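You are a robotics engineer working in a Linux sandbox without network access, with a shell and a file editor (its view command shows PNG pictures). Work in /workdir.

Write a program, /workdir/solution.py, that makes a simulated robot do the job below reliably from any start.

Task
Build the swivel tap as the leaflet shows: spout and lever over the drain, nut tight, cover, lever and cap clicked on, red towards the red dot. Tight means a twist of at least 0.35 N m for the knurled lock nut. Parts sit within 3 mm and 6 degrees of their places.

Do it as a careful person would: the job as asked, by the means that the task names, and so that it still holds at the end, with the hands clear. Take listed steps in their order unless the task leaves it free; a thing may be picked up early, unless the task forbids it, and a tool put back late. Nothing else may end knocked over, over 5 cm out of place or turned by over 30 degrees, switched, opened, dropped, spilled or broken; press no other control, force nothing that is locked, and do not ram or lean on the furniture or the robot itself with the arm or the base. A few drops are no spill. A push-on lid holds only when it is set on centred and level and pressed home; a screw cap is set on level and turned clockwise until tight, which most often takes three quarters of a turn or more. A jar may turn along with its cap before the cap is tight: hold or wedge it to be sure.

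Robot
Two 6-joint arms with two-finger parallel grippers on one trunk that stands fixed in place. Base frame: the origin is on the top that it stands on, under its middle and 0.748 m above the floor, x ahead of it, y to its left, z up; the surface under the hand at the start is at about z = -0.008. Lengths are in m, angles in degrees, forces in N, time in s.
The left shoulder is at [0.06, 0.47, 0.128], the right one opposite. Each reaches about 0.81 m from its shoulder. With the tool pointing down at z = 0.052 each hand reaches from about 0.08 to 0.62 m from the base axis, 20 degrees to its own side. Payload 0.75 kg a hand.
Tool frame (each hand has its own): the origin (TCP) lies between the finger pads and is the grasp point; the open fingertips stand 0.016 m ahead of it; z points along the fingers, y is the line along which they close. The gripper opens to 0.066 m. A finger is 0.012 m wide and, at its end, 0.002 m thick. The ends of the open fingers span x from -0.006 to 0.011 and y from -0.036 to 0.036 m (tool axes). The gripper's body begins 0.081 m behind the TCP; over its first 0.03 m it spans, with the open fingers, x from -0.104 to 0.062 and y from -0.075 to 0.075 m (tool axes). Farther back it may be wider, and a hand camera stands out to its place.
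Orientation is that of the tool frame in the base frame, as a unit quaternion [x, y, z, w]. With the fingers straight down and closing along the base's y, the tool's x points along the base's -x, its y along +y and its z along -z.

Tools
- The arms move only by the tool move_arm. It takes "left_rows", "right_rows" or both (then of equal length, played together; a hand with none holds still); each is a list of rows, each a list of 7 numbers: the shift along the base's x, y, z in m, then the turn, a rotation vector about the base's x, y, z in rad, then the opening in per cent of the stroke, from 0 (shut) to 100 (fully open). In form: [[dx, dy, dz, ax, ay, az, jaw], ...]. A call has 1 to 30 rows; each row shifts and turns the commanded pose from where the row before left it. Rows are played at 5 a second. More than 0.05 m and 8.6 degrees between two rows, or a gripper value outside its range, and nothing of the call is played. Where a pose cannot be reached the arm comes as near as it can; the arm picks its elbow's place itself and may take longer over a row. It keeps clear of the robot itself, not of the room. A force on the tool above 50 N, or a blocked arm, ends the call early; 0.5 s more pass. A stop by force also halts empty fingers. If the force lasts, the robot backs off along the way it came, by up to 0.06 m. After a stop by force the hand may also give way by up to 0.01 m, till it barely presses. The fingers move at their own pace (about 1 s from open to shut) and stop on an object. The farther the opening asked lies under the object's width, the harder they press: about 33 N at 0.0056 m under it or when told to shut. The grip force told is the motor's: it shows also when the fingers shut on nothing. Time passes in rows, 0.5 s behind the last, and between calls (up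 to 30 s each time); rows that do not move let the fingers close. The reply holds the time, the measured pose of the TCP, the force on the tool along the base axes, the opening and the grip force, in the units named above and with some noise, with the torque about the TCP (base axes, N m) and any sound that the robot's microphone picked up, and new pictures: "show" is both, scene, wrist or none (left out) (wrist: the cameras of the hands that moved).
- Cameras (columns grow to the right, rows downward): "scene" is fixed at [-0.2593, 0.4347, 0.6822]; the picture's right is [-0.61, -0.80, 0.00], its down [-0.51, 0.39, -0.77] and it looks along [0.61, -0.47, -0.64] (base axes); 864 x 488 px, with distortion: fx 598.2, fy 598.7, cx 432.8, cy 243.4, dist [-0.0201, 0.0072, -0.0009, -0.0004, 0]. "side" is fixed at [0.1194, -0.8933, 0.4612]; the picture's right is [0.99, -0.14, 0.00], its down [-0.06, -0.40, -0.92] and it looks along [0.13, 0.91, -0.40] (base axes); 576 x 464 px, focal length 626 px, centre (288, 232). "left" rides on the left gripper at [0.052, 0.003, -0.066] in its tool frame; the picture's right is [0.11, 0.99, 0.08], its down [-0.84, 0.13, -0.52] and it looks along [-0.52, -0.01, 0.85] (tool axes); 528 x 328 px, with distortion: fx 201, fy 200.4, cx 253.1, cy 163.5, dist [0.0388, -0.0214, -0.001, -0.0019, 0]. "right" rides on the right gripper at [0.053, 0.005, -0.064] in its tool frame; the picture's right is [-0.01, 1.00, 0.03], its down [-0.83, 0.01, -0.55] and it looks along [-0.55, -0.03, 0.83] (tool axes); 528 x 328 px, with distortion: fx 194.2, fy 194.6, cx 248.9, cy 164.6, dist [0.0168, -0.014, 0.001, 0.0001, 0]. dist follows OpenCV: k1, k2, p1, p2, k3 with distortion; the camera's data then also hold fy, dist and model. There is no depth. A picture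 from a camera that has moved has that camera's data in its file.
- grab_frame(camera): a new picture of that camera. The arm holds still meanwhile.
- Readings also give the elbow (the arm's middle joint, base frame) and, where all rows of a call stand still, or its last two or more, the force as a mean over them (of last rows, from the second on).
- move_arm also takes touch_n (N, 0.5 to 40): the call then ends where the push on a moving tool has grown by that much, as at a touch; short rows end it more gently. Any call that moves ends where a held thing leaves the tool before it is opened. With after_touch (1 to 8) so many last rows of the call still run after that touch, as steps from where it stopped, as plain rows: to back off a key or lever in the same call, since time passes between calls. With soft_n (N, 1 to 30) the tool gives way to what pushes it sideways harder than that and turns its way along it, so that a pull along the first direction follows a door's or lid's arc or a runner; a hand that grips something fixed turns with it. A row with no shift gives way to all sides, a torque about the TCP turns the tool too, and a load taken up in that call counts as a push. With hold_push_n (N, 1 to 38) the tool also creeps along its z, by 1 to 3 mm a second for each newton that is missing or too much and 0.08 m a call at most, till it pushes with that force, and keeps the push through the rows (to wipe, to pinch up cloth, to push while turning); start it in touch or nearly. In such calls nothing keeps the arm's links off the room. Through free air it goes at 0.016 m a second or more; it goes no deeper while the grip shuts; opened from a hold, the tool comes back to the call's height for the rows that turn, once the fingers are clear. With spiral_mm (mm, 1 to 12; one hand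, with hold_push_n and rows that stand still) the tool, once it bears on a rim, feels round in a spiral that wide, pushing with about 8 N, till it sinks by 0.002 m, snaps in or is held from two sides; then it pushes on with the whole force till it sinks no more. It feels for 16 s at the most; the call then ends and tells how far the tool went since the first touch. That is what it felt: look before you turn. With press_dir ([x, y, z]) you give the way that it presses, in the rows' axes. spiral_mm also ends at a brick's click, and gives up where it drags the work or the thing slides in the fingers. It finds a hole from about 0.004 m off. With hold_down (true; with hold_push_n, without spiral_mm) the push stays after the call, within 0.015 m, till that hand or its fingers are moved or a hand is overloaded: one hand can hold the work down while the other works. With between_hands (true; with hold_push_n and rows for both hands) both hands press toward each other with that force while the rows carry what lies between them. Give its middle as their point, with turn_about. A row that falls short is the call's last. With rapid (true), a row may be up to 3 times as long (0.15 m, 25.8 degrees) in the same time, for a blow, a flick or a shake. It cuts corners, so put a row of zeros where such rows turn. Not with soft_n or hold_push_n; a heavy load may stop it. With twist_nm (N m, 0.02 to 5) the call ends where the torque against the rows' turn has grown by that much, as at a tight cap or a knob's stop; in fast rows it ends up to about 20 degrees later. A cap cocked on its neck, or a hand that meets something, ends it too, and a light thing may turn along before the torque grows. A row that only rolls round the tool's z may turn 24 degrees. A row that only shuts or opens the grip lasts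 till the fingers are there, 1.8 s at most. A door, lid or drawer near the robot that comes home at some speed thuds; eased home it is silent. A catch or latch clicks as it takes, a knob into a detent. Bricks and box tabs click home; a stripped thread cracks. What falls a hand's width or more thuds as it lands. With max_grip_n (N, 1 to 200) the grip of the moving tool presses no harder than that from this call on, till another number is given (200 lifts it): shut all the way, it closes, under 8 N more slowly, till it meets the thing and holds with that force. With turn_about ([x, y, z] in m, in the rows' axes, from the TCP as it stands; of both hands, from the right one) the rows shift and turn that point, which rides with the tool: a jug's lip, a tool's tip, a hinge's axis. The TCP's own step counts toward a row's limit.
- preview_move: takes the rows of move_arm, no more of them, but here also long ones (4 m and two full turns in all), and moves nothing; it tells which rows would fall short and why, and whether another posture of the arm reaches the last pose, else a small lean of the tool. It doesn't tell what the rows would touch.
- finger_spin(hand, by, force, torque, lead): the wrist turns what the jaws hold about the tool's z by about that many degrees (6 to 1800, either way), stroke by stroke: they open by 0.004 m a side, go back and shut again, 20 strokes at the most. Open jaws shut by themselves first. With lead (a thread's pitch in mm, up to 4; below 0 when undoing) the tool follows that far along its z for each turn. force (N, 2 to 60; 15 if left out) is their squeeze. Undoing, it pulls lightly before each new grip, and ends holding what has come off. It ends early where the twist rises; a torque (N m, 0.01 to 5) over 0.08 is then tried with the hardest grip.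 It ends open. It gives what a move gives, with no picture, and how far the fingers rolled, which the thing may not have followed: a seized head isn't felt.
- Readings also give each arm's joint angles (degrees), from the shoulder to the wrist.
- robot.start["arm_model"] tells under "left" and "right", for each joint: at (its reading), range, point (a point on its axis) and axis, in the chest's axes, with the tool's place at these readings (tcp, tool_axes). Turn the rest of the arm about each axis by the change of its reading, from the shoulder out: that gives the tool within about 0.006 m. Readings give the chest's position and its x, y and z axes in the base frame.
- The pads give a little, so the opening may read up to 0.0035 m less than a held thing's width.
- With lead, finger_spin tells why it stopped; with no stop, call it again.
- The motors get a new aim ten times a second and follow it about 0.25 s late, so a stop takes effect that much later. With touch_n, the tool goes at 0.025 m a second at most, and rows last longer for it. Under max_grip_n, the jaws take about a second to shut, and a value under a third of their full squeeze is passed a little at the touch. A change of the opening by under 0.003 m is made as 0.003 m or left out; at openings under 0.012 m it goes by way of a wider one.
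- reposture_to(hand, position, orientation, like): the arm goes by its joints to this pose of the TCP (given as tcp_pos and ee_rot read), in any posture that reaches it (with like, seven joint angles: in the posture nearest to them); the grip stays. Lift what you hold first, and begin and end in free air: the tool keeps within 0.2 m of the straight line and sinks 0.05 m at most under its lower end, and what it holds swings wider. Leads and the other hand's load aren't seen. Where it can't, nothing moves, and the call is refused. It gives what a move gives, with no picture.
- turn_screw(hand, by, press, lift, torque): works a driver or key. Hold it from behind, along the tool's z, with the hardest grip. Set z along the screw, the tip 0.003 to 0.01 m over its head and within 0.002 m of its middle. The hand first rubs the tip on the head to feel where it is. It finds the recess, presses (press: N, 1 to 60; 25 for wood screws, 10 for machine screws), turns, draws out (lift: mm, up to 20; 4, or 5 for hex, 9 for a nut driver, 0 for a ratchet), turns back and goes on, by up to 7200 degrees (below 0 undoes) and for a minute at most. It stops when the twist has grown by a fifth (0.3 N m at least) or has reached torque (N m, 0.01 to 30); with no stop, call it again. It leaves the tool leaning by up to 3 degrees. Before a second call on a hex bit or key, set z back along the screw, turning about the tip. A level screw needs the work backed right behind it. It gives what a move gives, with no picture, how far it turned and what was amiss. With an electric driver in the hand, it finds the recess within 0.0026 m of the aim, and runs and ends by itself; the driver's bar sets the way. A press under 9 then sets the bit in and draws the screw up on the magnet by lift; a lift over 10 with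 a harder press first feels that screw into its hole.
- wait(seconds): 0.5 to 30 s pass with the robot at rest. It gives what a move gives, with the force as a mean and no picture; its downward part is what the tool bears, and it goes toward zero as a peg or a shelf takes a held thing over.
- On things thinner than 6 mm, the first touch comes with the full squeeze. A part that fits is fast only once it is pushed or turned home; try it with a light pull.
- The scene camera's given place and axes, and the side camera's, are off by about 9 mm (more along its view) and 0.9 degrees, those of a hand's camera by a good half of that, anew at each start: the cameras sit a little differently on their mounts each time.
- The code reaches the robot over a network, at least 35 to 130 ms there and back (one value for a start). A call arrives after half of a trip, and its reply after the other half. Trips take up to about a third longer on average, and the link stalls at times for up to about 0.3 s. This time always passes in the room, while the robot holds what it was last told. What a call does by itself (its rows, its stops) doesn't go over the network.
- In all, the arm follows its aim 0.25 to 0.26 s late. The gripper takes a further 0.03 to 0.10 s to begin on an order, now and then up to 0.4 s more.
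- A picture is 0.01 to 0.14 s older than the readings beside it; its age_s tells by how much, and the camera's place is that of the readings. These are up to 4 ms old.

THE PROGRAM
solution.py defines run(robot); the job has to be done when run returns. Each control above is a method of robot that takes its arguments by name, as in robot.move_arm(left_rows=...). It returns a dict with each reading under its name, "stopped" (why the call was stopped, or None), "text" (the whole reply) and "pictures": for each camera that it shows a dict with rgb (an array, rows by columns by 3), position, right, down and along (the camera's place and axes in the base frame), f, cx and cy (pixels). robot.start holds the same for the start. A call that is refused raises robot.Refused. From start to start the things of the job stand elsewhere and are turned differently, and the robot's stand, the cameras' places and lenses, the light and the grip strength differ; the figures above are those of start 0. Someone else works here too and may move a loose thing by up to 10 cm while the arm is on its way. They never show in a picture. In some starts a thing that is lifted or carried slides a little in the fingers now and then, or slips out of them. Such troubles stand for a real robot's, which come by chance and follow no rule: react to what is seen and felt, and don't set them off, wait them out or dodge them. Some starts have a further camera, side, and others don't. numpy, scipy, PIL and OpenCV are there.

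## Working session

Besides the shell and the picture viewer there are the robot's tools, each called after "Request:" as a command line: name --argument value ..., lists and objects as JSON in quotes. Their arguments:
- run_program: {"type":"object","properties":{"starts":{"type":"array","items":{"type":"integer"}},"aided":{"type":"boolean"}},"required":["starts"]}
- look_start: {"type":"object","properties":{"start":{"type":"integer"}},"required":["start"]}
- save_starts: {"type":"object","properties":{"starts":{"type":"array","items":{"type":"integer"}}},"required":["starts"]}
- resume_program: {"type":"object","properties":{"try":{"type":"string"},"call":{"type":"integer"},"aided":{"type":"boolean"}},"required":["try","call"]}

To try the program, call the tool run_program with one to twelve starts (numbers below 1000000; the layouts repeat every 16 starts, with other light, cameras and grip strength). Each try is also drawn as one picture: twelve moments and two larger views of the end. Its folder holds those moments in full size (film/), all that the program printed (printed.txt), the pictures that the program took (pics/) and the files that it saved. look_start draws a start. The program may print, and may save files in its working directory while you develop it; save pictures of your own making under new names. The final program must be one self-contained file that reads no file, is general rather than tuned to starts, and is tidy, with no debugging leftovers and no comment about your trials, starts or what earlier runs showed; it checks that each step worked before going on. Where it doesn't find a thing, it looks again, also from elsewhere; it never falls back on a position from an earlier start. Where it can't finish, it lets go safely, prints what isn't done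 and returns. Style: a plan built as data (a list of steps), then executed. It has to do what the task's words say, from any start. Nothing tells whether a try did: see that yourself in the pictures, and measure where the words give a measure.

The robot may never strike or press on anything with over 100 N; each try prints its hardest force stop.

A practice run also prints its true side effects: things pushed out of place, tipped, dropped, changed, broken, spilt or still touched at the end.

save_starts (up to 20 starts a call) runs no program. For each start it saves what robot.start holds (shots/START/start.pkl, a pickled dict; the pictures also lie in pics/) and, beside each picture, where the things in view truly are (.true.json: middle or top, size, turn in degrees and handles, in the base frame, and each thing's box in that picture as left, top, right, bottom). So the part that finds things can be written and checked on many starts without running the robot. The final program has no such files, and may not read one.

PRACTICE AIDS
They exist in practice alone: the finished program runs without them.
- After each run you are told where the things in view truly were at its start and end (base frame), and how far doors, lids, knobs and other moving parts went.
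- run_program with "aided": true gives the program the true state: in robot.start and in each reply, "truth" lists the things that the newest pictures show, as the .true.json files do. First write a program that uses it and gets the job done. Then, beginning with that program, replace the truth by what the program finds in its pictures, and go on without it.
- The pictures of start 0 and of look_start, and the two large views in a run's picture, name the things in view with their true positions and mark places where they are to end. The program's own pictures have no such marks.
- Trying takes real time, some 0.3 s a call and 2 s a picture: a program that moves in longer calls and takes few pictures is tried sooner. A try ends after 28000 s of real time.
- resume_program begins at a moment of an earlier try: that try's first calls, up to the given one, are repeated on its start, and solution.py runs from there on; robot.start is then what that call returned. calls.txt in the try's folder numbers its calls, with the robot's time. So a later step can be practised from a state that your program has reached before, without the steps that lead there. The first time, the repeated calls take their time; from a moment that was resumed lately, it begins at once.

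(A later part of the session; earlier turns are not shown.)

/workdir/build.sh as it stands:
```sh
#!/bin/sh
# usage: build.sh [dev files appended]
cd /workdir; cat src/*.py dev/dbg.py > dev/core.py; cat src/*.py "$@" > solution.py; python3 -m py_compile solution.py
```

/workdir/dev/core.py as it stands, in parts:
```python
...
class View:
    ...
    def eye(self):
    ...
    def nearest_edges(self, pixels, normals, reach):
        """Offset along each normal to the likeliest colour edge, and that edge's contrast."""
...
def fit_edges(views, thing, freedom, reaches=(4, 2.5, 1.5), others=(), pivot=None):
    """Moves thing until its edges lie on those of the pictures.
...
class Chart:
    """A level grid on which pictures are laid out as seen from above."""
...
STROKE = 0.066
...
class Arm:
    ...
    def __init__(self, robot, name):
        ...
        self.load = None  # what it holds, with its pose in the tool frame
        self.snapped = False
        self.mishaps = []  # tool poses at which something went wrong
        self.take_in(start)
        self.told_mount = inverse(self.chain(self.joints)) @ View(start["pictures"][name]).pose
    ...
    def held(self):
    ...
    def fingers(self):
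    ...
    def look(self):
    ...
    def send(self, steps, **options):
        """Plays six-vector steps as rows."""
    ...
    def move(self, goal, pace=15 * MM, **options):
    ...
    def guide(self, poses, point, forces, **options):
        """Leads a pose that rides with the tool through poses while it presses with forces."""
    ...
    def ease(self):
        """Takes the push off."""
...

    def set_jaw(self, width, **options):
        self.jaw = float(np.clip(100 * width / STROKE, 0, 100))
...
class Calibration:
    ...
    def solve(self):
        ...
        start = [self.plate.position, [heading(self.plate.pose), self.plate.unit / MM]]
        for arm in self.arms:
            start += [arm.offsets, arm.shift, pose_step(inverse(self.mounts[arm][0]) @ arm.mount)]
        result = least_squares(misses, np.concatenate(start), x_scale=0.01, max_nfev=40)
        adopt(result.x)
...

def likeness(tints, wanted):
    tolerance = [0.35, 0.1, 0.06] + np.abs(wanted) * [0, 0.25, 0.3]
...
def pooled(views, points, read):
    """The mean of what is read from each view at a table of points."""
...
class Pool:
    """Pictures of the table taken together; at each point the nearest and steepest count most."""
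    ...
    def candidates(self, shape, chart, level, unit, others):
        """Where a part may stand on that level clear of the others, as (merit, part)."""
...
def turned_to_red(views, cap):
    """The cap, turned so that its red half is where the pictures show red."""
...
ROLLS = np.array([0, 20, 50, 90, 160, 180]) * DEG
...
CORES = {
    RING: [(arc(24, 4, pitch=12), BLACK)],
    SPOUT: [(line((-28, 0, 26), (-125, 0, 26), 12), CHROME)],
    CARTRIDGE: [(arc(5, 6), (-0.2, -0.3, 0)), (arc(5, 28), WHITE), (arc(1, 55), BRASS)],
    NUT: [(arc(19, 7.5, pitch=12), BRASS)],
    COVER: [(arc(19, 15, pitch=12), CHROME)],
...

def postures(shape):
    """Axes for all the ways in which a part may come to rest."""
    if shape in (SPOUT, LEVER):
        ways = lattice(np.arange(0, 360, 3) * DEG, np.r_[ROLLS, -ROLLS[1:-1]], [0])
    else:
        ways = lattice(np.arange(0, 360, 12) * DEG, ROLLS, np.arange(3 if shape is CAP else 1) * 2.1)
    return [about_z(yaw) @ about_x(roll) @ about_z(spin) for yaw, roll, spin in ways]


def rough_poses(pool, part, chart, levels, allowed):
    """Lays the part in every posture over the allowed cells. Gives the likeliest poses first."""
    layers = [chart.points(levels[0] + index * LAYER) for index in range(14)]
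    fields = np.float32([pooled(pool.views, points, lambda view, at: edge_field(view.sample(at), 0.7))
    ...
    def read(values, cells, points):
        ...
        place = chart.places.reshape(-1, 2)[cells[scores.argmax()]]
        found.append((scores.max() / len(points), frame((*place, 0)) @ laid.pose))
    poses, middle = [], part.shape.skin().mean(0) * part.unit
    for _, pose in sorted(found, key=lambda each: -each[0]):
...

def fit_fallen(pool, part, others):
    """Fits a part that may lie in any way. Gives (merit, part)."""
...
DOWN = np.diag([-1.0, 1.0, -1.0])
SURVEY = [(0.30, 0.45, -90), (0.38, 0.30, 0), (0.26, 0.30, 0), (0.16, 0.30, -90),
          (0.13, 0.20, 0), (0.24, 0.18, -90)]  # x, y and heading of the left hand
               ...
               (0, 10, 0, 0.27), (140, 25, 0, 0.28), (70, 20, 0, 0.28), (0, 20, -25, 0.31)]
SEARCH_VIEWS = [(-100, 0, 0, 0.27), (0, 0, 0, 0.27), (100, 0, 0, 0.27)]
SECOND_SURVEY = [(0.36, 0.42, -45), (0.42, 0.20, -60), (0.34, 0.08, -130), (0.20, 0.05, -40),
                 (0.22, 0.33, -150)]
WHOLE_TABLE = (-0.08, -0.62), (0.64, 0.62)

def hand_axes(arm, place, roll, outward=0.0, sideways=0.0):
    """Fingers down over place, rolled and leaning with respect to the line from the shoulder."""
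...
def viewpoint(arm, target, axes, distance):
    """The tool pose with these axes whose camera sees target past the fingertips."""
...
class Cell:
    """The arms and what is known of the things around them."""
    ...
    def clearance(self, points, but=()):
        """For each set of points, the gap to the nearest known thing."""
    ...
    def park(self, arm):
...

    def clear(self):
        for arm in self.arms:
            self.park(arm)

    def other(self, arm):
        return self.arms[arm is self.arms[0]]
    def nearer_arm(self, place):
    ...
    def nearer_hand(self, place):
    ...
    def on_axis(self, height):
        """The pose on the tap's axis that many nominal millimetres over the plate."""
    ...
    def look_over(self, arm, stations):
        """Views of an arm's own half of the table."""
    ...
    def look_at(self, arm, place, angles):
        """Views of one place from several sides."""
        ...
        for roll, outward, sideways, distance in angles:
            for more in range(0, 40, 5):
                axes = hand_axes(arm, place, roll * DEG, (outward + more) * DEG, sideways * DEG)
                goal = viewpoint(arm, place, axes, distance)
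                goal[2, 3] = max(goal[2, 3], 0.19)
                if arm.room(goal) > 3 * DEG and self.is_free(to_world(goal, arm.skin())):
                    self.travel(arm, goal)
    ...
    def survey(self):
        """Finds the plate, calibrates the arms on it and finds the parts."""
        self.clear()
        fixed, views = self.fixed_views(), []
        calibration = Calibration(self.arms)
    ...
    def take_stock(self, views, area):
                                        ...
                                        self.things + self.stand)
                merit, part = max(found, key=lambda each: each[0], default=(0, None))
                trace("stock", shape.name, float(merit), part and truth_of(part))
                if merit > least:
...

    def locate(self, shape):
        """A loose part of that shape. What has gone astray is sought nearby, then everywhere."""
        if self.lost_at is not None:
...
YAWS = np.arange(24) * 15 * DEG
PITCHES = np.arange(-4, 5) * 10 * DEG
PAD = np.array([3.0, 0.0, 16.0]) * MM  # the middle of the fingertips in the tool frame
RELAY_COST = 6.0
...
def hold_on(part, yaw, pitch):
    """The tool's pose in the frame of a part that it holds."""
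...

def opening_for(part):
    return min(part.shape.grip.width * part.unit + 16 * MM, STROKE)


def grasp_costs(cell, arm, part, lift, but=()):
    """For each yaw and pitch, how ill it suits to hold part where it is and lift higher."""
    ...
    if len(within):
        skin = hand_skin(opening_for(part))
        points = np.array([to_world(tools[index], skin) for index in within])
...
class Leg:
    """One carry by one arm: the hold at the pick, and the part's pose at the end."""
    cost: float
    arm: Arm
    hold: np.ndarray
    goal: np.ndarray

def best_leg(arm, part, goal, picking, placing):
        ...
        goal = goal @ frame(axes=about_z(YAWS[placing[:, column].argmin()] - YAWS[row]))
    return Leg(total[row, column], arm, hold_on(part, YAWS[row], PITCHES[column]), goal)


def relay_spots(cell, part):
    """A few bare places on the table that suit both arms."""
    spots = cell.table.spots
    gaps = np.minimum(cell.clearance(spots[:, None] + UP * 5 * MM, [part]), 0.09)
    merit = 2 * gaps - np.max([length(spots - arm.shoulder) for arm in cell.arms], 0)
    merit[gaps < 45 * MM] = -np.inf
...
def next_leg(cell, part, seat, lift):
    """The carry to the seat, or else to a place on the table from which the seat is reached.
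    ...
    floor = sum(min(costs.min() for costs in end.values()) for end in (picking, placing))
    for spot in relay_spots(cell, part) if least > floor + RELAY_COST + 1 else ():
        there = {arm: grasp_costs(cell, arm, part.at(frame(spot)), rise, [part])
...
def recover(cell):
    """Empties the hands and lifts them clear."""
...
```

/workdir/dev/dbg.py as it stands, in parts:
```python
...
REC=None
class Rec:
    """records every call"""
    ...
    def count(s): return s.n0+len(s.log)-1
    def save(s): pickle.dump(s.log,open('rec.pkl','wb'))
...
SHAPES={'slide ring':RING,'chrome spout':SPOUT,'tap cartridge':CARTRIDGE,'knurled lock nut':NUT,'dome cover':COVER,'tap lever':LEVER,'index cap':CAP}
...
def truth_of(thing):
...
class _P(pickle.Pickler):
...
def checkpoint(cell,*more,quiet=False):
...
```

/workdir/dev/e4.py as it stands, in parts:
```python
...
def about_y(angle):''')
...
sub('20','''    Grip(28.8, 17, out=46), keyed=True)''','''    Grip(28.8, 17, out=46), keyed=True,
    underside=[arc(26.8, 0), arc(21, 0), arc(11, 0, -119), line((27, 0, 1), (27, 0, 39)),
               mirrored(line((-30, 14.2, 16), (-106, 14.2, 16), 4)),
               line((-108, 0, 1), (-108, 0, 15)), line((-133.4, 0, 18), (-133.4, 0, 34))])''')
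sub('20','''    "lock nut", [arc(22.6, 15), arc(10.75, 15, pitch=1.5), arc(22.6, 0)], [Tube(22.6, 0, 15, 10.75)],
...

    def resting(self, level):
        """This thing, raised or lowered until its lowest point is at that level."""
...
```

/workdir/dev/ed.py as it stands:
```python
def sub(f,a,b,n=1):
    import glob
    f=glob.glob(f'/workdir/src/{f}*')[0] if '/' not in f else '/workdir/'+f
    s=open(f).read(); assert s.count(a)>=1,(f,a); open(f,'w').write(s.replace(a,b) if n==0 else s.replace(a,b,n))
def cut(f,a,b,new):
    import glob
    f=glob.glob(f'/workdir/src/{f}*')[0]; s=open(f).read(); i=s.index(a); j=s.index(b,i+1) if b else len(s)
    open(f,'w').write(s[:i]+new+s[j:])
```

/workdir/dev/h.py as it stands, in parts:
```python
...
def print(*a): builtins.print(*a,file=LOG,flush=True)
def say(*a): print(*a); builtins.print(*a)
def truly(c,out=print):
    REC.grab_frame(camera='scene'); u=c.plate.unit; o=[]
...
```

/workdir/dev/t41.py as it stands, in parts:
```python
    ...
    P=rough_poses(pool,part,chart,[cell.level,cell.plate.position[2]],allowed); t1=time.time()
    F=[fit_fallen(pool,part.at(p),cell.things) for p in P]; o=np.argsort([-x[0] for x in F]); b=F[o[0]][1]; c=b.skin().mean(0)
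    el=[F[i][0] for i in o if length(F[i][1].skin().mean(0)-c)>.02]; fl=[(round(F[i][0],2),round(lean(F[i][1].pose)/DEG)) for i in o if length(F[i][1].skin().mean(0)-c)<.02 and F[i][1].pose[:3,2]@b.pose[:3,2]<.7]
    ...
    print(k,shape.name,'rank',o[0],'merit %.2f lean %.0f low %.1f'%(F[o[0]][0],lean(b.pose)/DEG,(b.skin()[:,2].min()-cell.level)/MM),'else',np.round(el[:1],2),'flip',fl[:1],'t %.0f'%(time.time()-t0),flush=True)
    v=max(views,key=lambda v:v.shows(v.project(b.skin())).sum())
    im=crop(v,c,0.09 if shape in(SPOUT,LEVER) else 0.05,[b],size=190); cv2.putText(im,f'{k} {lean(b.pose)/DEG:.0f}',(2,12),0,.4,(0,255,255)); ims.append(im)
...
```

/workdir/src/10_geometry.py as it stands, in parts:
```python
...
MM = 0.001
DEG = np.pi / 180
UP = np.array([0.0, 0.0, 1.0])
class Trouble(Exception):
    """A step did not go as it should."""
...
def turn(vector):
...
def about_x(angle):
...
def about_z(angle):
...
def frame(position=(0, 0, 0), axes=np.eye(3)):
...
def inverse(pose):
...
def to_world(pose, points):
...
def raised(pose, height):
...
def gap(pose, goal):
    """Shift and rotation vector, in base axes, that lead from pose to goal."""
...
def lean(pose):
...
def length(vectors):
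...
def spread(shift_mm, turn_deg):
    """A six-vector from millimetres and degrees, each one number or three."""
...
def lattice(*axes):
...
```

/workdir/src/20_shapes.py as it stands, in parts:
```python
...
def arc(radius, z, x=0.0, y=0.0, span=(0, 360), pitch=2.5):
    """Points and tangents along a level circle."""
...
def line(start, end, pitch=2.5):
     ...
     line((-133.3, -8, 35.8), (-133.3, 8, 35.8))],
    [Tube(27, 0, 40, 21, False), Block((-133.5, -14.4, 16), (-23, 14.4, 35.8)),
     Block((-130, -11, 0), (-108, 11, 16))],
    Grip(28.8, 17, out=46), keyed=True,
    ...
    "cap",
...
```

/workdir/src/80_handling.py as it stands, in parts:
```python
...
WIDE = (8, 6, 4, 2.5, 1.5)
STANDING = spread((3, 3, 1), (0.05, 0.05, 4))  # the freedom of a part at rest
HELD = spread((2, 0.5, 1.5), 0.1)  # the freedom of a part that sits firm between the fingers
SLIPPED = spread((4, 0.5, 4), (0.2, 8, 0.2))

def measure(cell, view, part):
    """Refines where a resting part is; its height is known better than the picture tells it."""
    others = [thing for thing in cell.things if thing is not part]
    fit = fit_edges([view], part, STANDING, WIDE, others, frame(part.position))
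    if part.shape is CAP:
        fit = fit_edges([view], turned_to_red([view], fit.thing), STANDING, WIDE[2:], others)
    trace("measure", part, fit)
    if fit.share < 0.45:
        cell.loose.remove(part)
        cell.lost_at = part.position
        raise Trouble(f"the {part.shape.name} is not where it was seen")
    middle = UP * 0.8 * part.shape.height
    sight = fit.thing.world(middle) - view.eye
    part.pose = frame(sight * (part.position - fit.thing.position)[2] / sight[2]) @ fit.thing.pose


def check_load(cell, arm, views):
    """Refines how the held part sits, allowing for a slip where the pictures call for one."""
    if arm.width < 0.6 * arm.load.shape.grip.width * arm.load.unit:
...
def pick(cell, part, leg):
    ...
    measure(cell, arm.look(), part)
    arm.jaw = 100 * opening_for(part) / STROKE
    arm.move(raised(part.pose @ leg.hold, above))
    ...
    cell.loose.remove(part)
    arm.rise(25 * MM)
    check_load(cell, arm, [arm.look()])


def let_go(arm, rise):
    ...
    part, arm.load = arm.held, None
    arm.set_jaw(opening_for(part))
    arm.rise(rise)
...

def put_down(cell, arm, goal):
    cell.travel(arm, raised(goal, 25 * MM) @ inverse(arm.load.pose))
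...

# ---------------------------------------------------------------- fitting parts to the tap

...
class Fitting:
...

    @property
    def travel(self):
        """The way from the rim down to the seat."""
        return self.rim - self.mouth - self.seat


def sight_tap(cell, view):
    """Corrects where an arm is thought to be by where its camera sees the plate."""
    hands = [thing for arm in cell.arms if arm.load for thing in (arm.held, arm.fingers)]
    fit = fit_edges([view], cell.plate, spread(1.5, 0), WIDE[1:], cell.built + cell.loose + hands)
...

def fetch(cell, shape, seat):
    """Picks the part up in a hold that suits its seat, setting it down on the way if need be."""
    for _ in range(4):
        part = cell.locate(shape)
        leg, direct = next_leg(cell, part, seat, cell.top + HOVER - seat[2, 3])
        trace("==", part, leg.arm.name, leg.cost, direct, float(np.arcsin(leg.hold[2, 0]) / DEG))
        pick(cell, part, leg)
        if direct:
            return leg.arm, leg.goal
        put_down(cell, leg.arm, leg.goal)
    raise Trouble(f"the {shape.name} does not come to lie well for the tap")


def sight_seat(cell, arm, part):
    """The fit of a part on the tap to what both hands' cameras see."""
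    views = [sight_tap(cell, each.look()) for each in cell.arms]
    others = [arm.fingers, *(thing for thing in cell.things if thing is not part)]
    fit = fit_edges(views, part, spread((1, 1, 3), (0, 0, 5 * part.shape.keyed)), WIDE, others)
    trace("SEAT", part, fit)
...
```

View /workdir/pics/m.png

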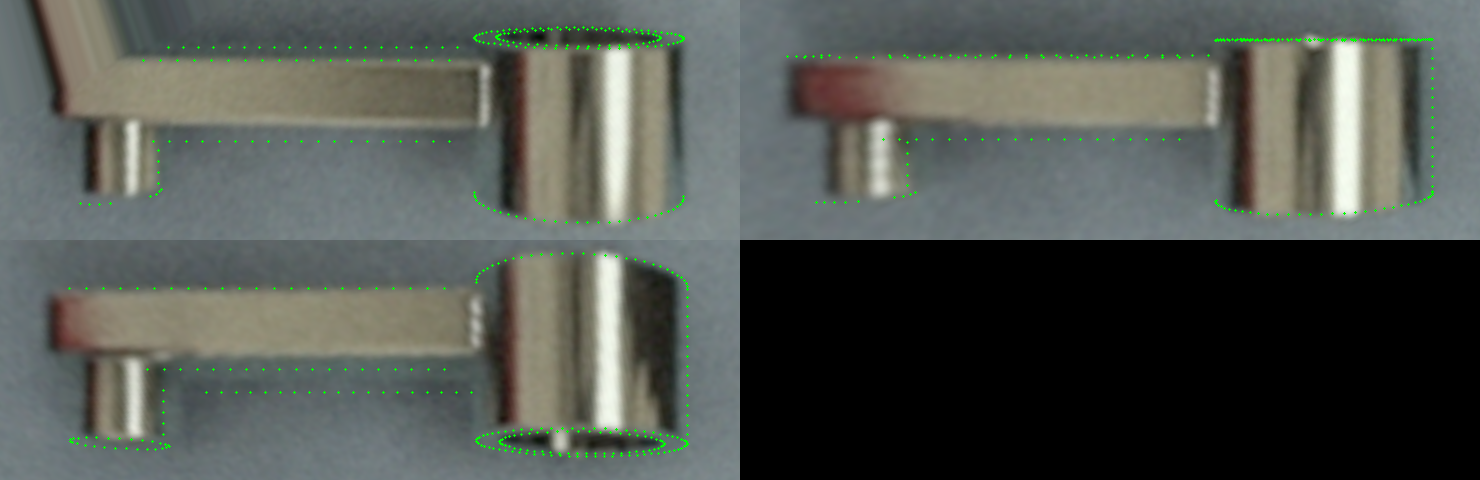

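```bash
cd /workdir/dev && cat > e5.py <<'EOF'
from ed import *
sub('20','Block((-133.5, -14.4, 16), (-23, 14.4, 35.8))','Block((-133.5, -14.4, 19.8), (-23, 14.4, 35.8))')
sub('20','Block((-130, -11, 0), (-108, 11, 16))','Block((-128, -9, 0), (-108, 9, 19.8))')
sub('20','''arc(11, 0, -119), line((27, 0, 1), (27, 0, 39)),
               mirrored(line((-30, 14.2, 16), (-106, 14.2, 16), 4)),
               line((-108, 0, 1), (-108, 0, 15)), line((-133.4, 0, 18), (-133.4, 0, 34))])''',
'''arc(10, 1, -118), line((27, 0, 1), (27, 0, 39)),
               mirrored(line((-30, 14.2, 19.8), (-125, 14.2, 19.8), 3))])''')
cut('58','def postures(','def rough_poses(','''def postures(shape):
    """Axes for all the ways in which a part may come to rest. A long one rests on its far end."""
    if shape in (SPOUT, LEVER):
        ways = lattice(np.arange(0, 360, 3) * DEG, np.array([0, 90, -90, 180]) * DEG)
        return [about_z(yaw) @ about_y(-7 * DEG * abs(np.sin(0.85 * roll))) @ about_x(roll)
                for yaw, roll in ways]
    rolls = ROLLS[ROLLS < 100 * DEG] if shape is RING else ROLLS
    ways = lattice(np.arange(0, 360, 12) * DEG, rolls, np.arange(3 if shape is CAP else 1) * 2.1)
    return [about_z(yaw) @ about_x(roll) @ about_z(spin) for yaw, roll, spin in ways]


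''')
sub('20','''    def resting(self, level):''','''    @property
    def middle(self):
        return self.skin().mean(0)

    @property
    def upright(self):
        return lean(self.pose) < 1 * DEG

    def resting(self, level):''')
cut('58','def fit_fallen(',None,'''def fit_fallen(pool, part, freedom, others):
    """Fits a part that may lie in any way. Gives (merit, part)."""
    views = pool.nearest(part.middle)
    if not views:
        return 0, part
    fit = fit_edges(views, part, freedom, (6, 4, 3, 2, 1.5), others, frame(part.middle))
    tinted = [likeness(pooled(views, fit.thing.world(core[None, :, :3]), pool.tints_at), wanted)
              for core, wanted in CORES[part.shape]]
    return fit.matched / (fit.shown + 20) * np.mean(list(map(np.mean, tinted))) ** 0.5, fit.thing


''')
sub('60','''            for more in range(0, 40, 5):
                axes = hand_axes(arm, place, roll * DEG, (outward + more) * DEG, sideways * DEG)
                goal = viewpoint(arm, place, axes, distance)
                goal[2, 3] = max(goal[2, 3], 0.19)
''','''            for farther, more in itertools.product((0, 0.04, 0.08), range(0, 40, 5)):
                axes = hand_axes(arm, place, roll * DEG, (outward + more) * DEG, sideways * DEG)
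                goal = viewpoint(arm, place, axes, distance + farther)
                goal[2, 3] = max(goal[2, 3], 0.1 if self.table else 0.19)
''')
cut('60','''
    def locate(self, shape):''',None,'\n\n')
cut('60','SEARCH_VIEWS = ','WHOLE_TABLE','')
sub('60','''    def clear(self):
        for arm in self.arms:
            self.park(arm)
''','''    def clear(self):
        """Takes both hands well away from the tap."""
        for arm in self.arms:
            self.travel(arm, frame((0.28, np.sign(arm.shoulder[1]) * 0.29, 0.29), DOWN))
''')
sub('60','''        self.clear()
        fixed, views''','''        for arm in self.arms:
            self.park(arm)
        fixed, views''')
sub('80','cell.locate(shape)','locate(cell, shape)')
sub('dev/x3.py','cell.locate(shape)','locate(cell, shape)')
open('/workdir/src/65_search.py','w').write('''# ---------------------------------------------------------------- parts gone astray

SEARCH_VIEWS = [(-100, 0, 0, 0.27), (0, 0, 0, 0.27), (100, 0, 0, 0.27)]
CLOSE_VIEWS = [(90, 0, -18, 0.17), (0, 0, 0, 0.17), (-90, 0, 18, 0.17)]
SECOND_SURVEY = [(0.36, 0.42, -45), (0.42, 0.20, -60), (0.34, 0.08, -130), (0.20, 0.05, -40),
                 (0.22, 0.33, -150)]
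TUMBLED = spread(3, 6)


def around(place, reach):
    return place[:2] - reach, place[:2] + reach


def best_of(found):
    return max(found, key=lambda each: each[0], default=(0, None))


def sweeps(cell):
    """Pooled views and their area: first of where a part was lost, then of the whole table."""
    if cell.lost_at is not None:
        place, cell.lost_at = cell.lost_at * [1, 1, 0], None
        arm = cell.nearer_hand(place)
        cell.park(cell.other(arm))
        if views := cell.look_at(arm, place, SEARCH_VIEWS):
            yield Pool(views), around(place, 0.2)
    for stations in (SURVEY, SECOND_SURVEY):
        views = []
        for arm in cell.arms:
            cell.park(cell.other(arm))
            views += cell.look_over(arm, stations)
        yield Pool(views), WHOLE_TABLE


def lying_anyhow(cell, pool, shape, area):
    """Fits of a part in any posture on the table, the plate or the tap, as (merit, part)."""
    part, chart = Thing(shape, frame(), cell.plate.unit), Chart(*area, 2 * MM)
    points = chart.points(cell.plate.position[2] + 4 * MM)
    allowed = (cell.table.distance(points) > -20 * MM) & (cell.clearance(points[..., None, :]) > 0)
    poses = rough_poses(pool, part, chart, [cell.level, cell.plate.position[2]], allowed)
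    if length(chart.places - cell.plate.position[:2]).min() < 30 * MM:
        poses += [cell.on_axis(height) for height in range(36, 156, 6)
                  if cell.on_axis(height)[2, 3] < cell.top + 5 * MM]
    return [fit_fallen(pool, part.at(pose), TUMBLED, cell.things) for pose in poses]


def guesses(cell, shape):
    """Places at which a missing part may be, looking farther afield as they run out."""
    for pool, area in sweeps(cell):
        merit, part = best_of(pool.candidates(shape, Chart(*area, 2 * MM), cell.level,
                                              cell.plate.unit, cell.things + cell.stand))
        trace("upright?", float(merit), part and part.position)
        if merit > 0.3:
            yield part.middle
        for merit, part in sorted(lying_anyhow(cell, pool, shape, area), key=lambda each: -each[0]):
            if merit > 0.3:
                trace("guess", float(merit), part.middle, float(lean(part.pose) / DEG))
                yield part.middle


def look_closely(cell, shape, place):
    """How well a part fits close views of that place, and how it lies there."""
    arm = cell.nearer_arm(place)
    cell.park(cell.other(arm))
    views = cell.look_at(arm, place, CLOSE_VIEWS)
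    trace("dump", cell, shape, "close", place, views)
    if not views:
        return 0, None
    pool = Pool(views)
    merit, part = best_of(lying_anyhow(cell, pool, shape, around(place, 0.09)))
    level = min(cell.level, cell.plate.position[2], key=lambda level: abs(level - part.position[2]))
    level = level if part.position[2] < level + 8 * MM else part.position[2]
    _, upright = best_of(pool.candidates(shape, Chart(*around(part.position, 0.04), 2 * MM), level,
                                         part.unit, cell.things))
    trace("close", float(merit), part.position, float(lean(part.pose) / DEG), truth_of(part), upright and float(fit_fallen(pool, upright, STANDING, cell.things)[0]))
    if upright and fit_fallen(pool, upright, STANDING, cell.things)[0] > merit - 0.05:
        return merit, upright
    return merit, part


def locate(cell, shape):
    """A loose part of that shape. What has gone astray is sought nearby, then everywhere."""
    for part in cell.loose:
        if part.shape is shape:
            return part
    tried = []
    for place in guesses(cell, shape):
        if all(length(place - other) > 40 * MM for other in tried):
            tried.append(place)
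            merit, part = look_closely(cell, shape, place)
            if merit > 0.38:
                cell.loose.insert(0, part)
                return part
    raise Trouble(f"the {shape.name} is not to be seen on the table")


''')
sub('80','''STANDING = spread((3, 3, 1), (0.05, 0.05, 4))  # the freedom of a part at rest
''','')
sub('65','''TUMBLED = spread(3, 6)
''','''STANDING = spread((3, 3, 1), (0.05, 0.05, 4))  # the freedom of a fit to an upright part
TUMBLED = spread(3, 6)
''')
# grasps
sub('70','''def opening_for(part):
    return min(part.shape.grip.width * part.unit + 16 * MM, STROKE)
''','''def opening_for(width):
    return min(width + 16 * MM, STROKE)
''')
sub('70','hand_skin(opening_for(part))','hand_skin(opening_for(part.shape.grip.width * part.unit))')
sub('70','''    """One carry by one arm: the hold at the pick, and the part's pose at the end."""
    cost: float
    arm: Arm
    hold: np.ndarray
''','''    """One carry by one arm: the hold and its width at the pick, and the part's pose at the end."""
    cost: float
    arm: Arm
    hold: np.ndarray
    width: float
''')
sub('70','''    return Leg(total[row, column], arm, hold_on(part, YAWS[row], PITCHES[column]), goal)''',
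'''    hold = hold_on(part, YAWS[row], PITCHES[column])
    return Leg(total[row, column], arm, hold, part.shape.grip.width * part.unit, goal)''')
sub('80','arm.jaw = 100 * opening_for(part) / STROKE','arm.jaw = 100 * opening_for(leg.width) / STROKE')
sub('80','arm.set_jaw(opening_for(part))','arm.set_jaw(opening_for(arm.width))')
cut('80','def measure(','def check_load(','''def measure(cell, view, part):
    """Refines where a resting part is. Upright, its height is known better than it is seen."""
    others = [thing for thing in cell.things if thing is not part]
    freedom = STANDING if part.upright else spread(3, 2)
    fit = fit_edges([view], part, freedom, WIDE, others, frame(part.position))
    if part.shape is CAP and part.upright:
        fit = fit_edges([view], turned_to_red([view], fit.thing), freedom, WIDE[2:], others)
    trace("measure", part, fit)
    if fit.share < (0.45 if part.upright else 0.3):
        cell.loose.remove(part)
        cell.lost_at = part.position
        raise Trouble(f"the {part.shape.name} is not where it was seen")
    sight = fit.thing.world(UP * 0.8 * part.shape.height) - view.eye
    rise = (part.position - fit.thing.position)[2] if part.upright else 0
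    part.pose = frame(sight * rise / sight[2]) @ fit.thing.pose


''')
sub('80','''    arm.rise(25 * MM)
    check_load(cell, arm, [arm.look()])
''','''    arm.rise(25 * MM)
    if arm.width < 0.6 * leg.width:
        raise Trouble(f"the fingers have missed the {part.shape.name}")
''')
cut('80','def fetch(','def sight_seat(','''def fetch(cell, shape, seat):
    """Picks the part up in a hold that suits its seat, setting it down on the way if need be."""
    for _ in range(6):
        part = locate(cell, shape)
        if not part.upright:
            stand_up(cell, part)
            continue
        leg, direct = next_leg(cell, part, seat, cell.top + HOVER - seat[2, 3])
        trace("==", part, leg.arm.name, leg.cost, direct, float(np.arcsin(leg.hold[2, 0]) / DEG))
        pick(cell, part, leg)
        check_load(cell, leg.arm, [leg.arm.look()])
        if direct:
            return leg.arm, leg.goal
        put_down(cell, leg.arm, leg.goal)
    raise Trouble(f"the {shape.name} does not come to lie well for the tap")


''')
s=open('/workdir/src/80_handling.py').read(); i=s.index('# ---------------------------------------------------------------- fitting parts')
open('/workdir/src/75_picking.py','w').write(s[:i]); open('/workdir/src/80_handling.py','w').write(s[i:])
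open('/workdir/src/77_righting.py','w').write('''# ---------------------------------------------------------------- standing fallen parts up

ROUND = [about_z(yaw) for yaw in YAWS]
SIDES, FACES = ROUND[::12], [about_x(np.pi / 2), about_x(-np.pi / 2)]


@dataclass
class Pinch:
    """A place to hold a part by, however it lies. Closings are axes with y along the width."""
    middle: tuple
    width: float
    closings: list


PINCHES = {
    RING: [Pinch((0, 0, 4), 54, ROUND)],
    SPOUT: [Pinch((-48, 0, 28), 28.8, SIDES), Pinch((-48, 0, 28), 16, FACES)],
    CARTRIDGE: [Pinch((0, 0, 36), 30, ROUND)],
    NUT: [Pinch((0, 0, 7), 46, ROUND)],
    COVER: [Pinch((0, 0, 9), 54, ROUND)],
    LEVER: [Pinch((0, 0, 10), 50, ROUND), Pinch((-36, 0, 18), 6, FACES)],
    CAP: [Pinch((0, 0, 4), 19, ROUND)],
}


def least_tilt(part, pinch, hold):
    """The held part as upright as it gets close over the ground, with the hand clear of that."""
    skin = hand_skin(opening_for(pinch.width * part.unit))
    margins = np.where(skin[:, 2] < -0.05, 10 * MM, 1 * MM)
    axis = np.cross(UP, hold[:3, 2]) + 1e-3 * hold[:3, 0]
    for tilt in np.arange(0, 181, 4) * DEG:
        pose = part.at(frame(axes=turn(axis / length(axis) * tilt))).resting(0).pose
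        fall = (margins - to_world(pose @ hold, skin)[:, 2]).max()
        if fall < (3 if pinch.closings is ROUND else 4 + 14 * (tilt > 100 * DEG)) * MM:
            break
    return frame(UP * max(fall, 0) - part.at(pose).middle * [1, 1, 0]) @ pose


def pose_cost(cell, arm, tool, skin, part):
    """How ill it suits to have the hand at that pose and to lift it from there."""
    room = min(arm.room(tool), arm.room(raised(tool, 60 * MM)))
    if room < 2 * DEG:
        return np.inf
    points = to_world(tool, skin)
    heights = points[:, 2] - cell.level
    tips = skin[:, 2] > 0
    nearest = min(cell.clearance(points[~tips], [part]), heights[~tips].min(),
                  3 * cell.clearance(points[tips], [part]), 6 * heights[tips].min())
    if nearest < 2 * MM:
        return np.inf
    crowding = max(20 * MM - cell.table.distance(points).min(), 0) / (5 * MM)
    return (12 * MM / nearest) ** 2 + 10 * DEG / room + crowding


def righting_holds(cell, part):
    """The holds by which a fallen part can be picked up, as (pinch, leg), its goal at the origin."""
    for pinch in PINCHES[part.shape]:
        width = pinch.width * part.unit
        skin = hand_skin(opening_for(width))
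        for closing, pitch, depth in itertools.product(pinch.closings, range(0, 360, 5), (6, 3, 0)):
            axes = closing @ about_y(pitch * DEG) @ DOWN
            hold = frame(np.multiply(pinch.middle, part.unit), axes) @ frame(UP * depth * MM - PAD)
            tool = part.pose @ hold
            if tool[2, 2] > -0.6 or part.distance(to_world(tool, skin)).min() < 2 * MM:
                continue
            for arm in cell.arms:
                if np.isfinite(cost := pose_cost(cell, arm, tool, skin, part)):
                    goal = least_tilt(part, pinch, hold)
                    fall = part.at(goal).middle[2] * (pinch.closings is not ROUND)
                    cost += (lean(goal) / (4 * DEG) + fall / (2 * MM) + 40 * tool[2, 1] ** 2
                             + 8 * tool[2, 0] ** 2 - 0.7 * depth)
                    yield pinch, Leg(cost, arm, hold, width, goal)


def righting_leg(cell, part):
    """The carry that leaves a fallen part nearest to upright on a bare place, and its pinch."""
    holds = sorted(righting_holds(cell, part), key=lambda each: each[1].cost)[:12]
    choices = []
    for (pinch, leg), spot, yaw in itertools.product(holds, relay_spots(cell, part), YAWS):
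        goal = frame(spot, about_z(yaw)) @ leg.goal
        skin = part.at(goal).skin()
        cost = pose_cost(cell, leg.arm, goal @ leg.hold, hand_skin(leg.width), part)
        cost += max(60 * MM - min(cell.clearance(skin, [part]), cell.table.distance(skin).min()),
                    0) / (5 * MM)
        choices.append((pinch, replace(leg, cost=leg.cost + cost, goal=goal)))
    pinch, leg = min(choices, key=lambda each: each[1].cost, default=(None, None))
    if not leg or not np.isfinite(leg.cost):
        raise Trouble(f"no hand can stand the {part.shape.name} up from where it lies")
    return pinch, leg


def roll_upright(arm, pinch):
    """Draws the held part over its edge on the table, so that it turns between the fingers."""
    part, tool = arm.held, arm.tool
    point = frame(arm.load.world(pinch.middle))
    axis = np.cross(part.pose[:3, 2], UP)
    axis, shares = axis / length(axis), np.linspace(0, 1, 25)
    turns = [turn(axis * lean(part.pose) * share) @ part.pose[:3, :3] for share in 0.9 * shares]
    heights = np.array([part.at(frame(axes=axes)).resting(0).world(pinch.middle)[2]
                        for axes in turns])
    way = np.cross(axis, UP)
    places = (part.world(pinch.middle) + np.outer(heights - heights[0], UP)
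              + np.outer(np.cumsum(heights) * lean(part.pose) / len(shares), way))
    excess = max(np.pi - lean(tool) - 30 * DEG, 0)
    poses = [frame(place, turn(-axis * excess * share) @ tool[:3, :3])
             for place, share in zip(places, shares)]
    for first in range(0, len(poses), 5):
        arm.guide(poses[first:first + 5], point, 2 * way - 5 * UP, max_grip_n=10)
        trace("roll", gap(poses[first + 4], arm.tool @ point), arm, truth_of(part))
        if gap(poses[first + 4], arm.tool @ point)[2] > 9 * MM:
            break


def stand_up(cell, part):
    """Turns a fallen part upright, or else nearer to that, and leaves it on the table."""
    pinch, leg = righting_leg(cell, part)
    arm = leg.arm
    trace("RIGHT", part, arm.name, float(leg.cost), float(lean(part.pose) / DEG), float(180 - lean(part.pose @ leg.hold) / DEG), float(180 - lean(leg.goal @ leg.hold) / DEG), float(lean(leg.goal) / DEG))
    pick(cell, part, leg)
    if lean(leg.goal) < 2 * DEG:
        return put_down(cell, arm, part.at(leg.goal).resting(cell.level).pose)
    lower(cell, arm, leg.goal)
    if pinch.closings is ROUND:
        roll_upright(arm, pinch)
    cell.lost_at, arm.load = arm.held.middle, None
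    arm.set_jaw(opening_for(leg.width + 6 * MM))
    arm.move(raised(arm.tool @ frame(-45 * MM * UP), 10 * MM), 6 * MM)
    arm.jaw = 100.0
    arm.rise(60 * MM)


''')
cut('75','def put_down(',None,'''def lower(cell, arm, goal):
    """Carries the held part to that pose on the table."""
    cell.travel(arm, raised(goal, 25 * MM) @ inverse(arm.load.pose))
    with suppress(Trouble):
        check_load(cell, arm, [arm.look()])
    arm.move(raised(goal, 5 * MM) @ inverse(arm.load.pose), 6 * MM)
    arm.guide([raised(goal, height * MM) for height in (3, 1, 0, -1)], arm.load.pose, -UP)
    arm.ease()


def put_down(cell, arm, goal):
    lower(cell, arm, goal)
    cell.loose.insert(0, let_go(arm, 50 * MM).at(goal))


''')
cut('40','    def set_jaw(',None,'''    def set_jaw(self, width):
        """Moves the fingers to that width, with no limit on their squeeze."""
        self.jaw = float(np.clip(100 * width / STROKE, 0, 100))
        self.send(np.zeros((2, 6)), **({"max_grip_n": 200} if self.gentle else {}))
        self.gentle = False


''')
sub('40','''        self.snapped = False
''','''        self.snapped = False
        self.gentle = False  # whether the squeeze is limited
''')
sub('77','''    for first in range(0, len(poses), 5):''','''    arm.gentle = True
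    for first in range(0, len(poses), 5):''')
sub('60','''                merit, part = max(found, key=lambda each: each[0], default=(0, None))
''','''                merit, part = best_of(found)
''')
cut('65','def best_of(','def sweeps(','')
sub('57','def likeness(','''def best_of(found):
    """The best of several (merit, part)."""
    return max(found, key=lambda each: each[0], default=(0, None))


def likeness(''')
sub('dev/h.py','def truly(','''Arm.gentle=False
def dump(cell,name,*more):
    _P(open(name,'wb')).dump((cell,more,REC.count(),list(REC.start['pictures'])))
_trace=trace
def trace(*a):
    if a[0]=='dump': dump(a[1],f'drop_{REC.count()}.pkl',*a[2:],None)
    else: _trace(*a)
def truly(''')
EOF
python3 e5.py; cd ..; ./build.sh dev/dbg.py dev/h.py; cd dev; sed -i 's/fit_fallen(pool,part.at(p),cell.things)/fit_fallen(pool,part.at(p),TUMBLED,cell.things)/' t41.py
cat >> t41.py <<'EOF'
EOF
python3 - <<'EOF'
s=open('/workdir/dev/t41.py').read()
s=s.replace("    v=max(views","""    if lean(b.pose)>10*DEG and os.environ.get('PLAN'):
        t0=time.time()
        try: p,l=righting_leg(cell,b); print('      ',l.arm.name,'cost %.1f pick %.0f place %.0f tilt %.0f fall %.0f t%.0f'%(l.cost,180-lean(b.pose@l.hold)/DEG,180-lean(l.goal@l.hold)/DEG,lean(l.goal)/DEG,(b.at(l.goal).skin()[:,2].min()-cell.level)/MM,time.time()-t0),l.goal[:2,3])
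        except Trouble as e: print('      ',e)
    v=max(views""")
open('/workdir/dev/t41.py','w').write(s)
EOF
PLAN=1 python3 t41.py '042*' spout lever cover cartridge nut | sed 's/np.float64//'
```

```text
1_120 cartridge rank 4 merit 0.55 lean 1 low 10.8 else [0.21] flip [((0.32), 162)] t 10
1_143 spout rank 6 merit 0.68 lean 2 low 9.6 else [0.56] flip [((0.61), 180)] t 28
11_101 lever rank 6 merit 0.61 lean 97 low 13.1 else [0.5] flip [((0.34), 81)] t 13
       right cost 20.2 pick 43 place 48 tilt 12 fall 3 t5 [ 0.1215 -0.0909]
11_127 cover rank 5 merit 0.49 lean 179 low 4.1 else [0.39] flip [((0.39), 9)] t 5
       right cost 22.6 pick 44 place 55 tilt 80 fall 2 t10 [ 0.2406 -0.0707]
11_150 lock nut rank 0 merit 0.80 lean 1 low 0.4 else [] flip [((0.51), 176)] t 2
11_179 cartridge rank 13 merit 0.63 lean 89 low 0.7 else [0.27] flip [((0.27), 162)] t 9
       right cost 11.6 pick 35 place 55 tilt 0 fall 0 t4 [ 0.2278 -0.0612]
11_200 spout rank 4 merit 0.30 lean 10 low -1.0 else [0.29] flip [] t 15
       left cost 8.7 pick 12 place 10 tilt 0 fall 0 t3 [ 0.2456 -0.0876]
13_101 cover rank 6 merit 0.46 lean 169 low 3.3 else [0.35] flip [((0.31), 11)] t 11
       right cost 21.8 pick 42 place 54 tilt 76 fall 1 t11 [ 0.0674 -0.1272]
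13_129 cartridge rank 5 merit 0.46 lean 3 low 9.1 else [0.31] flip [((0.31), 161)] t 10
13_153 spout rank 21 merit 0.58 lean 97 low -0.3 else [0.27] flip [((0.34), 6)] t 25
       left cost 23.4 pick 7 place 62 tilt 28 fall 0 t3 [0.3572 0.0613]
3_111 lever rank 0 merit 0.68 lean 2 low 11.8 else [0.54] flip [((0.59), 171)] t 13
3_132 cover rank 13 merit 0.67 lean 2 low -0.9 else [0.36] flip [((0.47), 156)] t 5
3_164 cartridge rank 1 merit 0.67 lean 89 low -1.2 else [0.28] flip [((0.3), 18)] t 8
       left cost 3.7 pick 19 place 54 tilt 16 fall 1 t5 [-0.0556  0.1442]
3_188 spout rank 2 merit 0.58 lean 178 low 0.7 else [0.51] flip [((0.53), 3)] t 11
       left cost 49.9 pick 18 place 96 tilt 64 fall 0 t3 [0.0025 0.14  ]
4_108 lock nut rank 1 merit 0.58 lean 178 low 1.3 else [0.37] flip [((0.55), 30)] t 3
       right cost 24.8 pick 38 place 48 tilt 92 fall 0 t8 [ 0.0406 -0.1425]
4_133 cartridge rank 6 merit 0.76 lean 88 low -0.3 else [0.34] flip [((0.31), 22)] t 9
       left cost 0.3 pick 33 place 55 tilt 0 fall 0 t5 [0.1316 0.0784]
7_117 lever rank 1 merit 0.51 lean 5 low -1.6 else [0.38] flip [((0.4), 170)] t 24
7_138 cover rank 6 merit 0.57 lean 175 low -1.4 else [0.38] flip [((0.41), 41)] t 9
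       left cost 25.1 pick 34 place 54 tilt 96 fall 1 t9 [-0.1128  0.1174]
7_160 lock nut rank 6 merit 0.34 lean 12 low 3.8 else [0.32] flip [((0.25), 152)] t 2
       right cost 0.6 pick 3 place 15 tilt 0 fall 1 t7 [ 0.08 -0.12]
```

```bash
cd /workdir/dev && cat > e6.py <<'EOF'
from ed import *
cut('58','    poses, middle = []','def fit_fallen(','''    kinds = [], [], []  # standing, lying and upside down
    for _, laid in sorted(found, key=lambda each: -each[0]):
        kind = kinds[round(lean(laid.pose) / (90 * DEG))]
        if len(kind) < 10 and all(length(laid.middle - other.middle) > 8 * MM
                                  or laid.pose[:3, 2] @ other.pose[:3, 2] < 0.9 for other in kind):
            kind.append(laid)
    return sum(kinds, [])


''')
sub('58','found.append((scores.max() / len(points), frame((*place, 0)) @ laid.pose))','found.append((scores.max() / len(points), laid.at(frame((*place, 0)) @ laid.pose)))')
sub('58','Gives the likeliest poses first.','Gives the likeliest of each kind.')
cut('58','def fit_fallen(',None,'''def confirmed(views, thing, others):
    """The share of a thing's edges that the views confirm, alike for edges of all directions."""
    shown, matched = 10 * np.eye(2), np.zeros((2, 2))
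    for view in views:
        own = fit_edges([view], thing, spread(0.3, 0), (2.5, 1.5), others).thing
        _, pixels, normals = view.outline(own, others)
        if len(pixels):
            offsets, contrast = view.nearest_edges(pixels, normals, 1.5)
            ways = normals @ view.pose[:2, :2].T
            shown += ways.T @ ways
            matched += ways.T * ((np.abs(offsets) < 0.7) & (contrast > 4)) @ ways
    return np.sqrt(max(np.linalg.det(matched), 0) / np.linalg.det(shown))


def fit_fallen(pool, part, freedom, others):
    """Fits a part that may lie in any way. Gives (merit, part)."""
    views = pool.nearest(part.middle)
    if not views:
        return 0, part
    part = fit_edges(views, part, freedom, (6, 4, 3, 2, 1.5), others, frame(part.middle)).thing
    tinted = [likeness(pooled(views, part.world(core[None, :, :3]), pool.tints_at), wanted).mean()
              for core, wanted in CORES[part.shape]]
    return confirmed(views, part, others) * np.mean(tinted) ** 0.5, part


''')
sub('65','''    poses = rough_poses(pool, part, chart, [cell.level, cell.plate.position[2]], allowed)
''','''    seeds = rough_poses(pool, part, chart, [cell.level, cell.plate.position[2]], allowed)
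''')
sub('65','poses += [cell.on_axis(height) for','seeds += [part.at(cell.on_axis(height)) for')
sub('65','[fit_fallen(pool, part.at(pose), TUMBLED, cell.things) for pose in poses]','[fit_fallen(pool, seed, TUMBLED, cell.things) for seed in seeds]')
sub('dev/t41.py','fit_fallen(pool,part.at(p),','fit_fallen(pool,p,')
sub('70','''def relay_spots(cell, part):
    """A few bare places on the table that suit both arms."""''','''def bare_spots(cell, part, anchors):
    """A few roomy places on the table that are near all the anchors."""''')
sub('70','np.max([length(spots - arm.shoulder) for arm in cell.arms], 0)','np.max([length(spots - anchor) for anchor in anchors], 0)')
sub('70','''    for spot in relay_spots(cell, part) if least > floor + RELAY_COST + 1 else ():''','''    spots = bare_spots(cell, part, [arm.shoulder for arm in cell.arms])
    for spot in spots if least > floor + RELAY_COST + 1 else ():''')
sub('77','''    for (pinch, leg), spot, yaw in itertools.product(holds, relay_spots(cell, part), YAWS):
''','''    spots = [spot for side in (-1, 1) for spot in bare_spots(cell, part, [(0.3, 0.22 * side, 0)])]
    for (pinch, leg), spot, yaw in itertools.product(holds, spots, YAWS):
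''')
sub('77','''        if fall < (3 if pinch.closings is ROUND else 4 + 14 * (tilt > 100 * DEG)) * MM:
''','''        allowed = 18 * MM if pinch.closings is not ROUND and tilt > 100 * DEG else 3 * MM
        if fall < allowed and lean(pose @ hold) > 105 * DEG:
''')
sub('77','''        skin = part.at(goal).skin()
        cost = pose_cost(cell, leg.arm, goal @ leg.hold, hand_skin(leg.width), part)
        cost += max(60 * MM - min(cell.clearance(skin, [part]), cell.table.distance(skin).min()),
                    0) / (5 * MM)
        choices.append((pinch, replace(leg, cost=leg.cost + cost, goal=goal)))
    pinch, leg = min(choices, key=lambda each: each[1].cost, default=(None, None))
    if not leg or not np.isfinite(leg.cost):
        raise Trouble(f"no hand can stand the {part.shape.name} up from where it lies")
    return pinch, leg
''','''        if leg.arm.room(goal @ leg.hold) < 0:
            continue
        skin = part.at(goal).skin()
        space = min(cell.clearance(skin, [part]), cell.table.distance(skin).min(), 60 * MM)
        cost = pose_cost(cell, leg.arm, goal @ leg.hold, hand_skin(leg.width), part)
        if np.isfinite(cost):
            choices.append((leg.cost + cost - space / (5 * MM), pinch, replace(leg, goal=goal)))
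    if not choices:
        raise Trouble(f"no hand can stand the {part.shape.name} up from where it lies")
    return min(choices, key=lambda choice: choice[0])[1:]
''')
EOF
python3 e6.py; cat > x3.py <<'EOF'
def toss(cell,shape,mode,rng):
    """leaves a part in an odd pose"""
    part=locate(cell,shape); best=None
    for arm in cell.arms:
        c=grasp_costs(cell,arm,part,80*MM,[part])
        if mode=='flip' and shape is not SPOUT: c=c+20*(np.abs(PITCHES)<29*DEG)
        for k in np.argsort(c,axis=None)[:6]:
            i,j=np.unravel_index(k,c.shape); hold=hold_on(part,YAWS[i],PITCHES[j])
            if not np.isfinite(c[i,j]): continue
            for _ in range(150):
                if mode=='edge': spot=cell.plate.world([rng.uniform(-150,0),rng.choice([-1,1])*rng.uniform(66,84),0])
                elif mode=='plate': spot=cell.plate.world([rng.uniform(-140,-80),rng.uniform(-45,45),0])
                elif mode=='tap': spot=cell.plate.world([rng.uniform(-12,12),rng.uniform(-12,12),0])
                else: spot=cell.table.spots[rng.integers(len(cell.table.spots))]
                if mode in('flip','side'):
                    if abs(spot[1])>0.33 or spot[0]<0.2 or cell.clearance(spot[None])<60*MM: continue
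                    A=hand_axes(arm,spot,rng.choice([-90,90,0 if shape is SPOUT else 90])*DEG,rng.uniform(0,20)*DEG,rng.choice([-1,1])*rng.uniform(*((85,110) if mode=='flip' else (70,90)))*DEG)
                else: A=hand_axes(arm,spot,rng.uniform(-3,3),rng.uniform(0,20)*DEG)
                T=frame(spot+UP*{'flip':.12,'side':.085,'tap':.17}.get(mode,rng.uniform(.04,.09)+hold[2,3]),A); P=T@inverse(hold)
                if arm.room(T)<3*DEG: continue
                pts=np.vstack([to_world(T,hand_skin(STROKE)),part.at(P).skin()])
                if pts[:,2].min()<cell.level+10*MM or cell.clearance(pts,[part])<12*MM or cell.table.distance(pts).min()<0: continue
                cost=c[i,j]-(lean(P)*20 if mode=='flip' else 0)
                if not best or cost<best[0]: best=cost,Leg(0,arm,hold,shape.grip.width*part.unit,P)
    if not best: raise Trouble('no toss')
    leg=best[1]; arm=leg.arm; pick(cell,part,leg); cell.travel(arm,leg.goal@inverse(arm.load.pose))
    arm.set_jaw(STROKE); cell.lost_at,arm.load=arm.held.position,None
    arm.rise(50*MM)
def tilt_of(cell,shape,place):
    t=min((t for t in REC.log[-1][2].get('truth',[]) if SHAPES.get(t['name']) is shape),key=lambda t:length(t['centre']-place),default=None)
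    return t and t['tilt']
def erect(cell,shape,o):
    for k in range(4):
        part=locate(cell,shape); o.append(f'{REC.count()}:{lean(part.pose)/DEG:.0f}/{tilt_of(cell,shape,part.middle)}')
        if part.upright: break
        checkpoint(cell,shape.name); stand_up(cell,part)
def run(robot):
    r=Rec(robot); cell=Cell(r); cell.survey(); checkpoint(cell,1)
    seed=int(r.start['truth'][0]['centre'][0]*1000)+SEED; rng=np.random.default_rng(seed)
    for shape in [CAP,LEVER,COVER,NUT,CARTRIDGE,SPOUT,RING]:
        mode=rng.choice(['edge','tap'] if shape is RING else MODES); o=[]
        try:
            try: toss(cell,shape,mode,rng)
            except Trouble as e: o.append(str(e)[-50:]); recover(cell)
            checkpoint(cell,shape.name); erect(cell,shape,o)
        except Trouble as e: o.append(str(e)[:60]); recover(cell)
        except Exception: say(traceback.format_exc()[-300:]); recover(cell)
        say(shape.name,mode,*o)
    r.save()
SEED=0; MODES=['flip','flip','flip','side','edge']
EOF
cd ..; ./build.sh dev/dbg.py dev/h.py dev/x3.py; cd dev; PLAN=1 python3 t41.py '042*' spout lever | sed 's/np.float64//'
```

```text
1_143 spout rank 4 merit 0.69 lean 2 low 9.6 else [0.53] flip [((0.64), 180)] t 30
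11_101 lever rank 0 merit 0.51 lean 4 low -0.8 else [0.4] flip [((0.46), 166)] t 14
11_200 spout rank 13 merit 0.41 lean 89 low -1.3 else [0.31] flip [((0.32), 177)] t 15
       left cost 17.3 pick 1 place 62 tilt 28 fall 0 t3 [ 0.2874 -0.1257]
13_153 spout rank 15 merit 0.55 lean 91 low 1.9 else [0.38] flip [((0.35), 89)] t 28
       left cost 17.1 pick 5 place 62 tilt 28 fall 0 t3 [0.3328 0.2332]
3_111 lever rank 1 merit 0.66 lean 1 low 12.0 else [0.56] flip [((0.61), 171)] t 15
3_188 spout rank 21 merit 0.59 lean 178 low 0.7 else [0.51] flip [((0.54), 3)] t 12
       left cost 48.5 pick 2 place 68 tilt 112 fall 13 t3 [0.2972 0.2748]
7_117 lever rank 0 merit 0.53 lean 5 low -2.0 else [0.38] flip [((0.4), 168)] t 26
```

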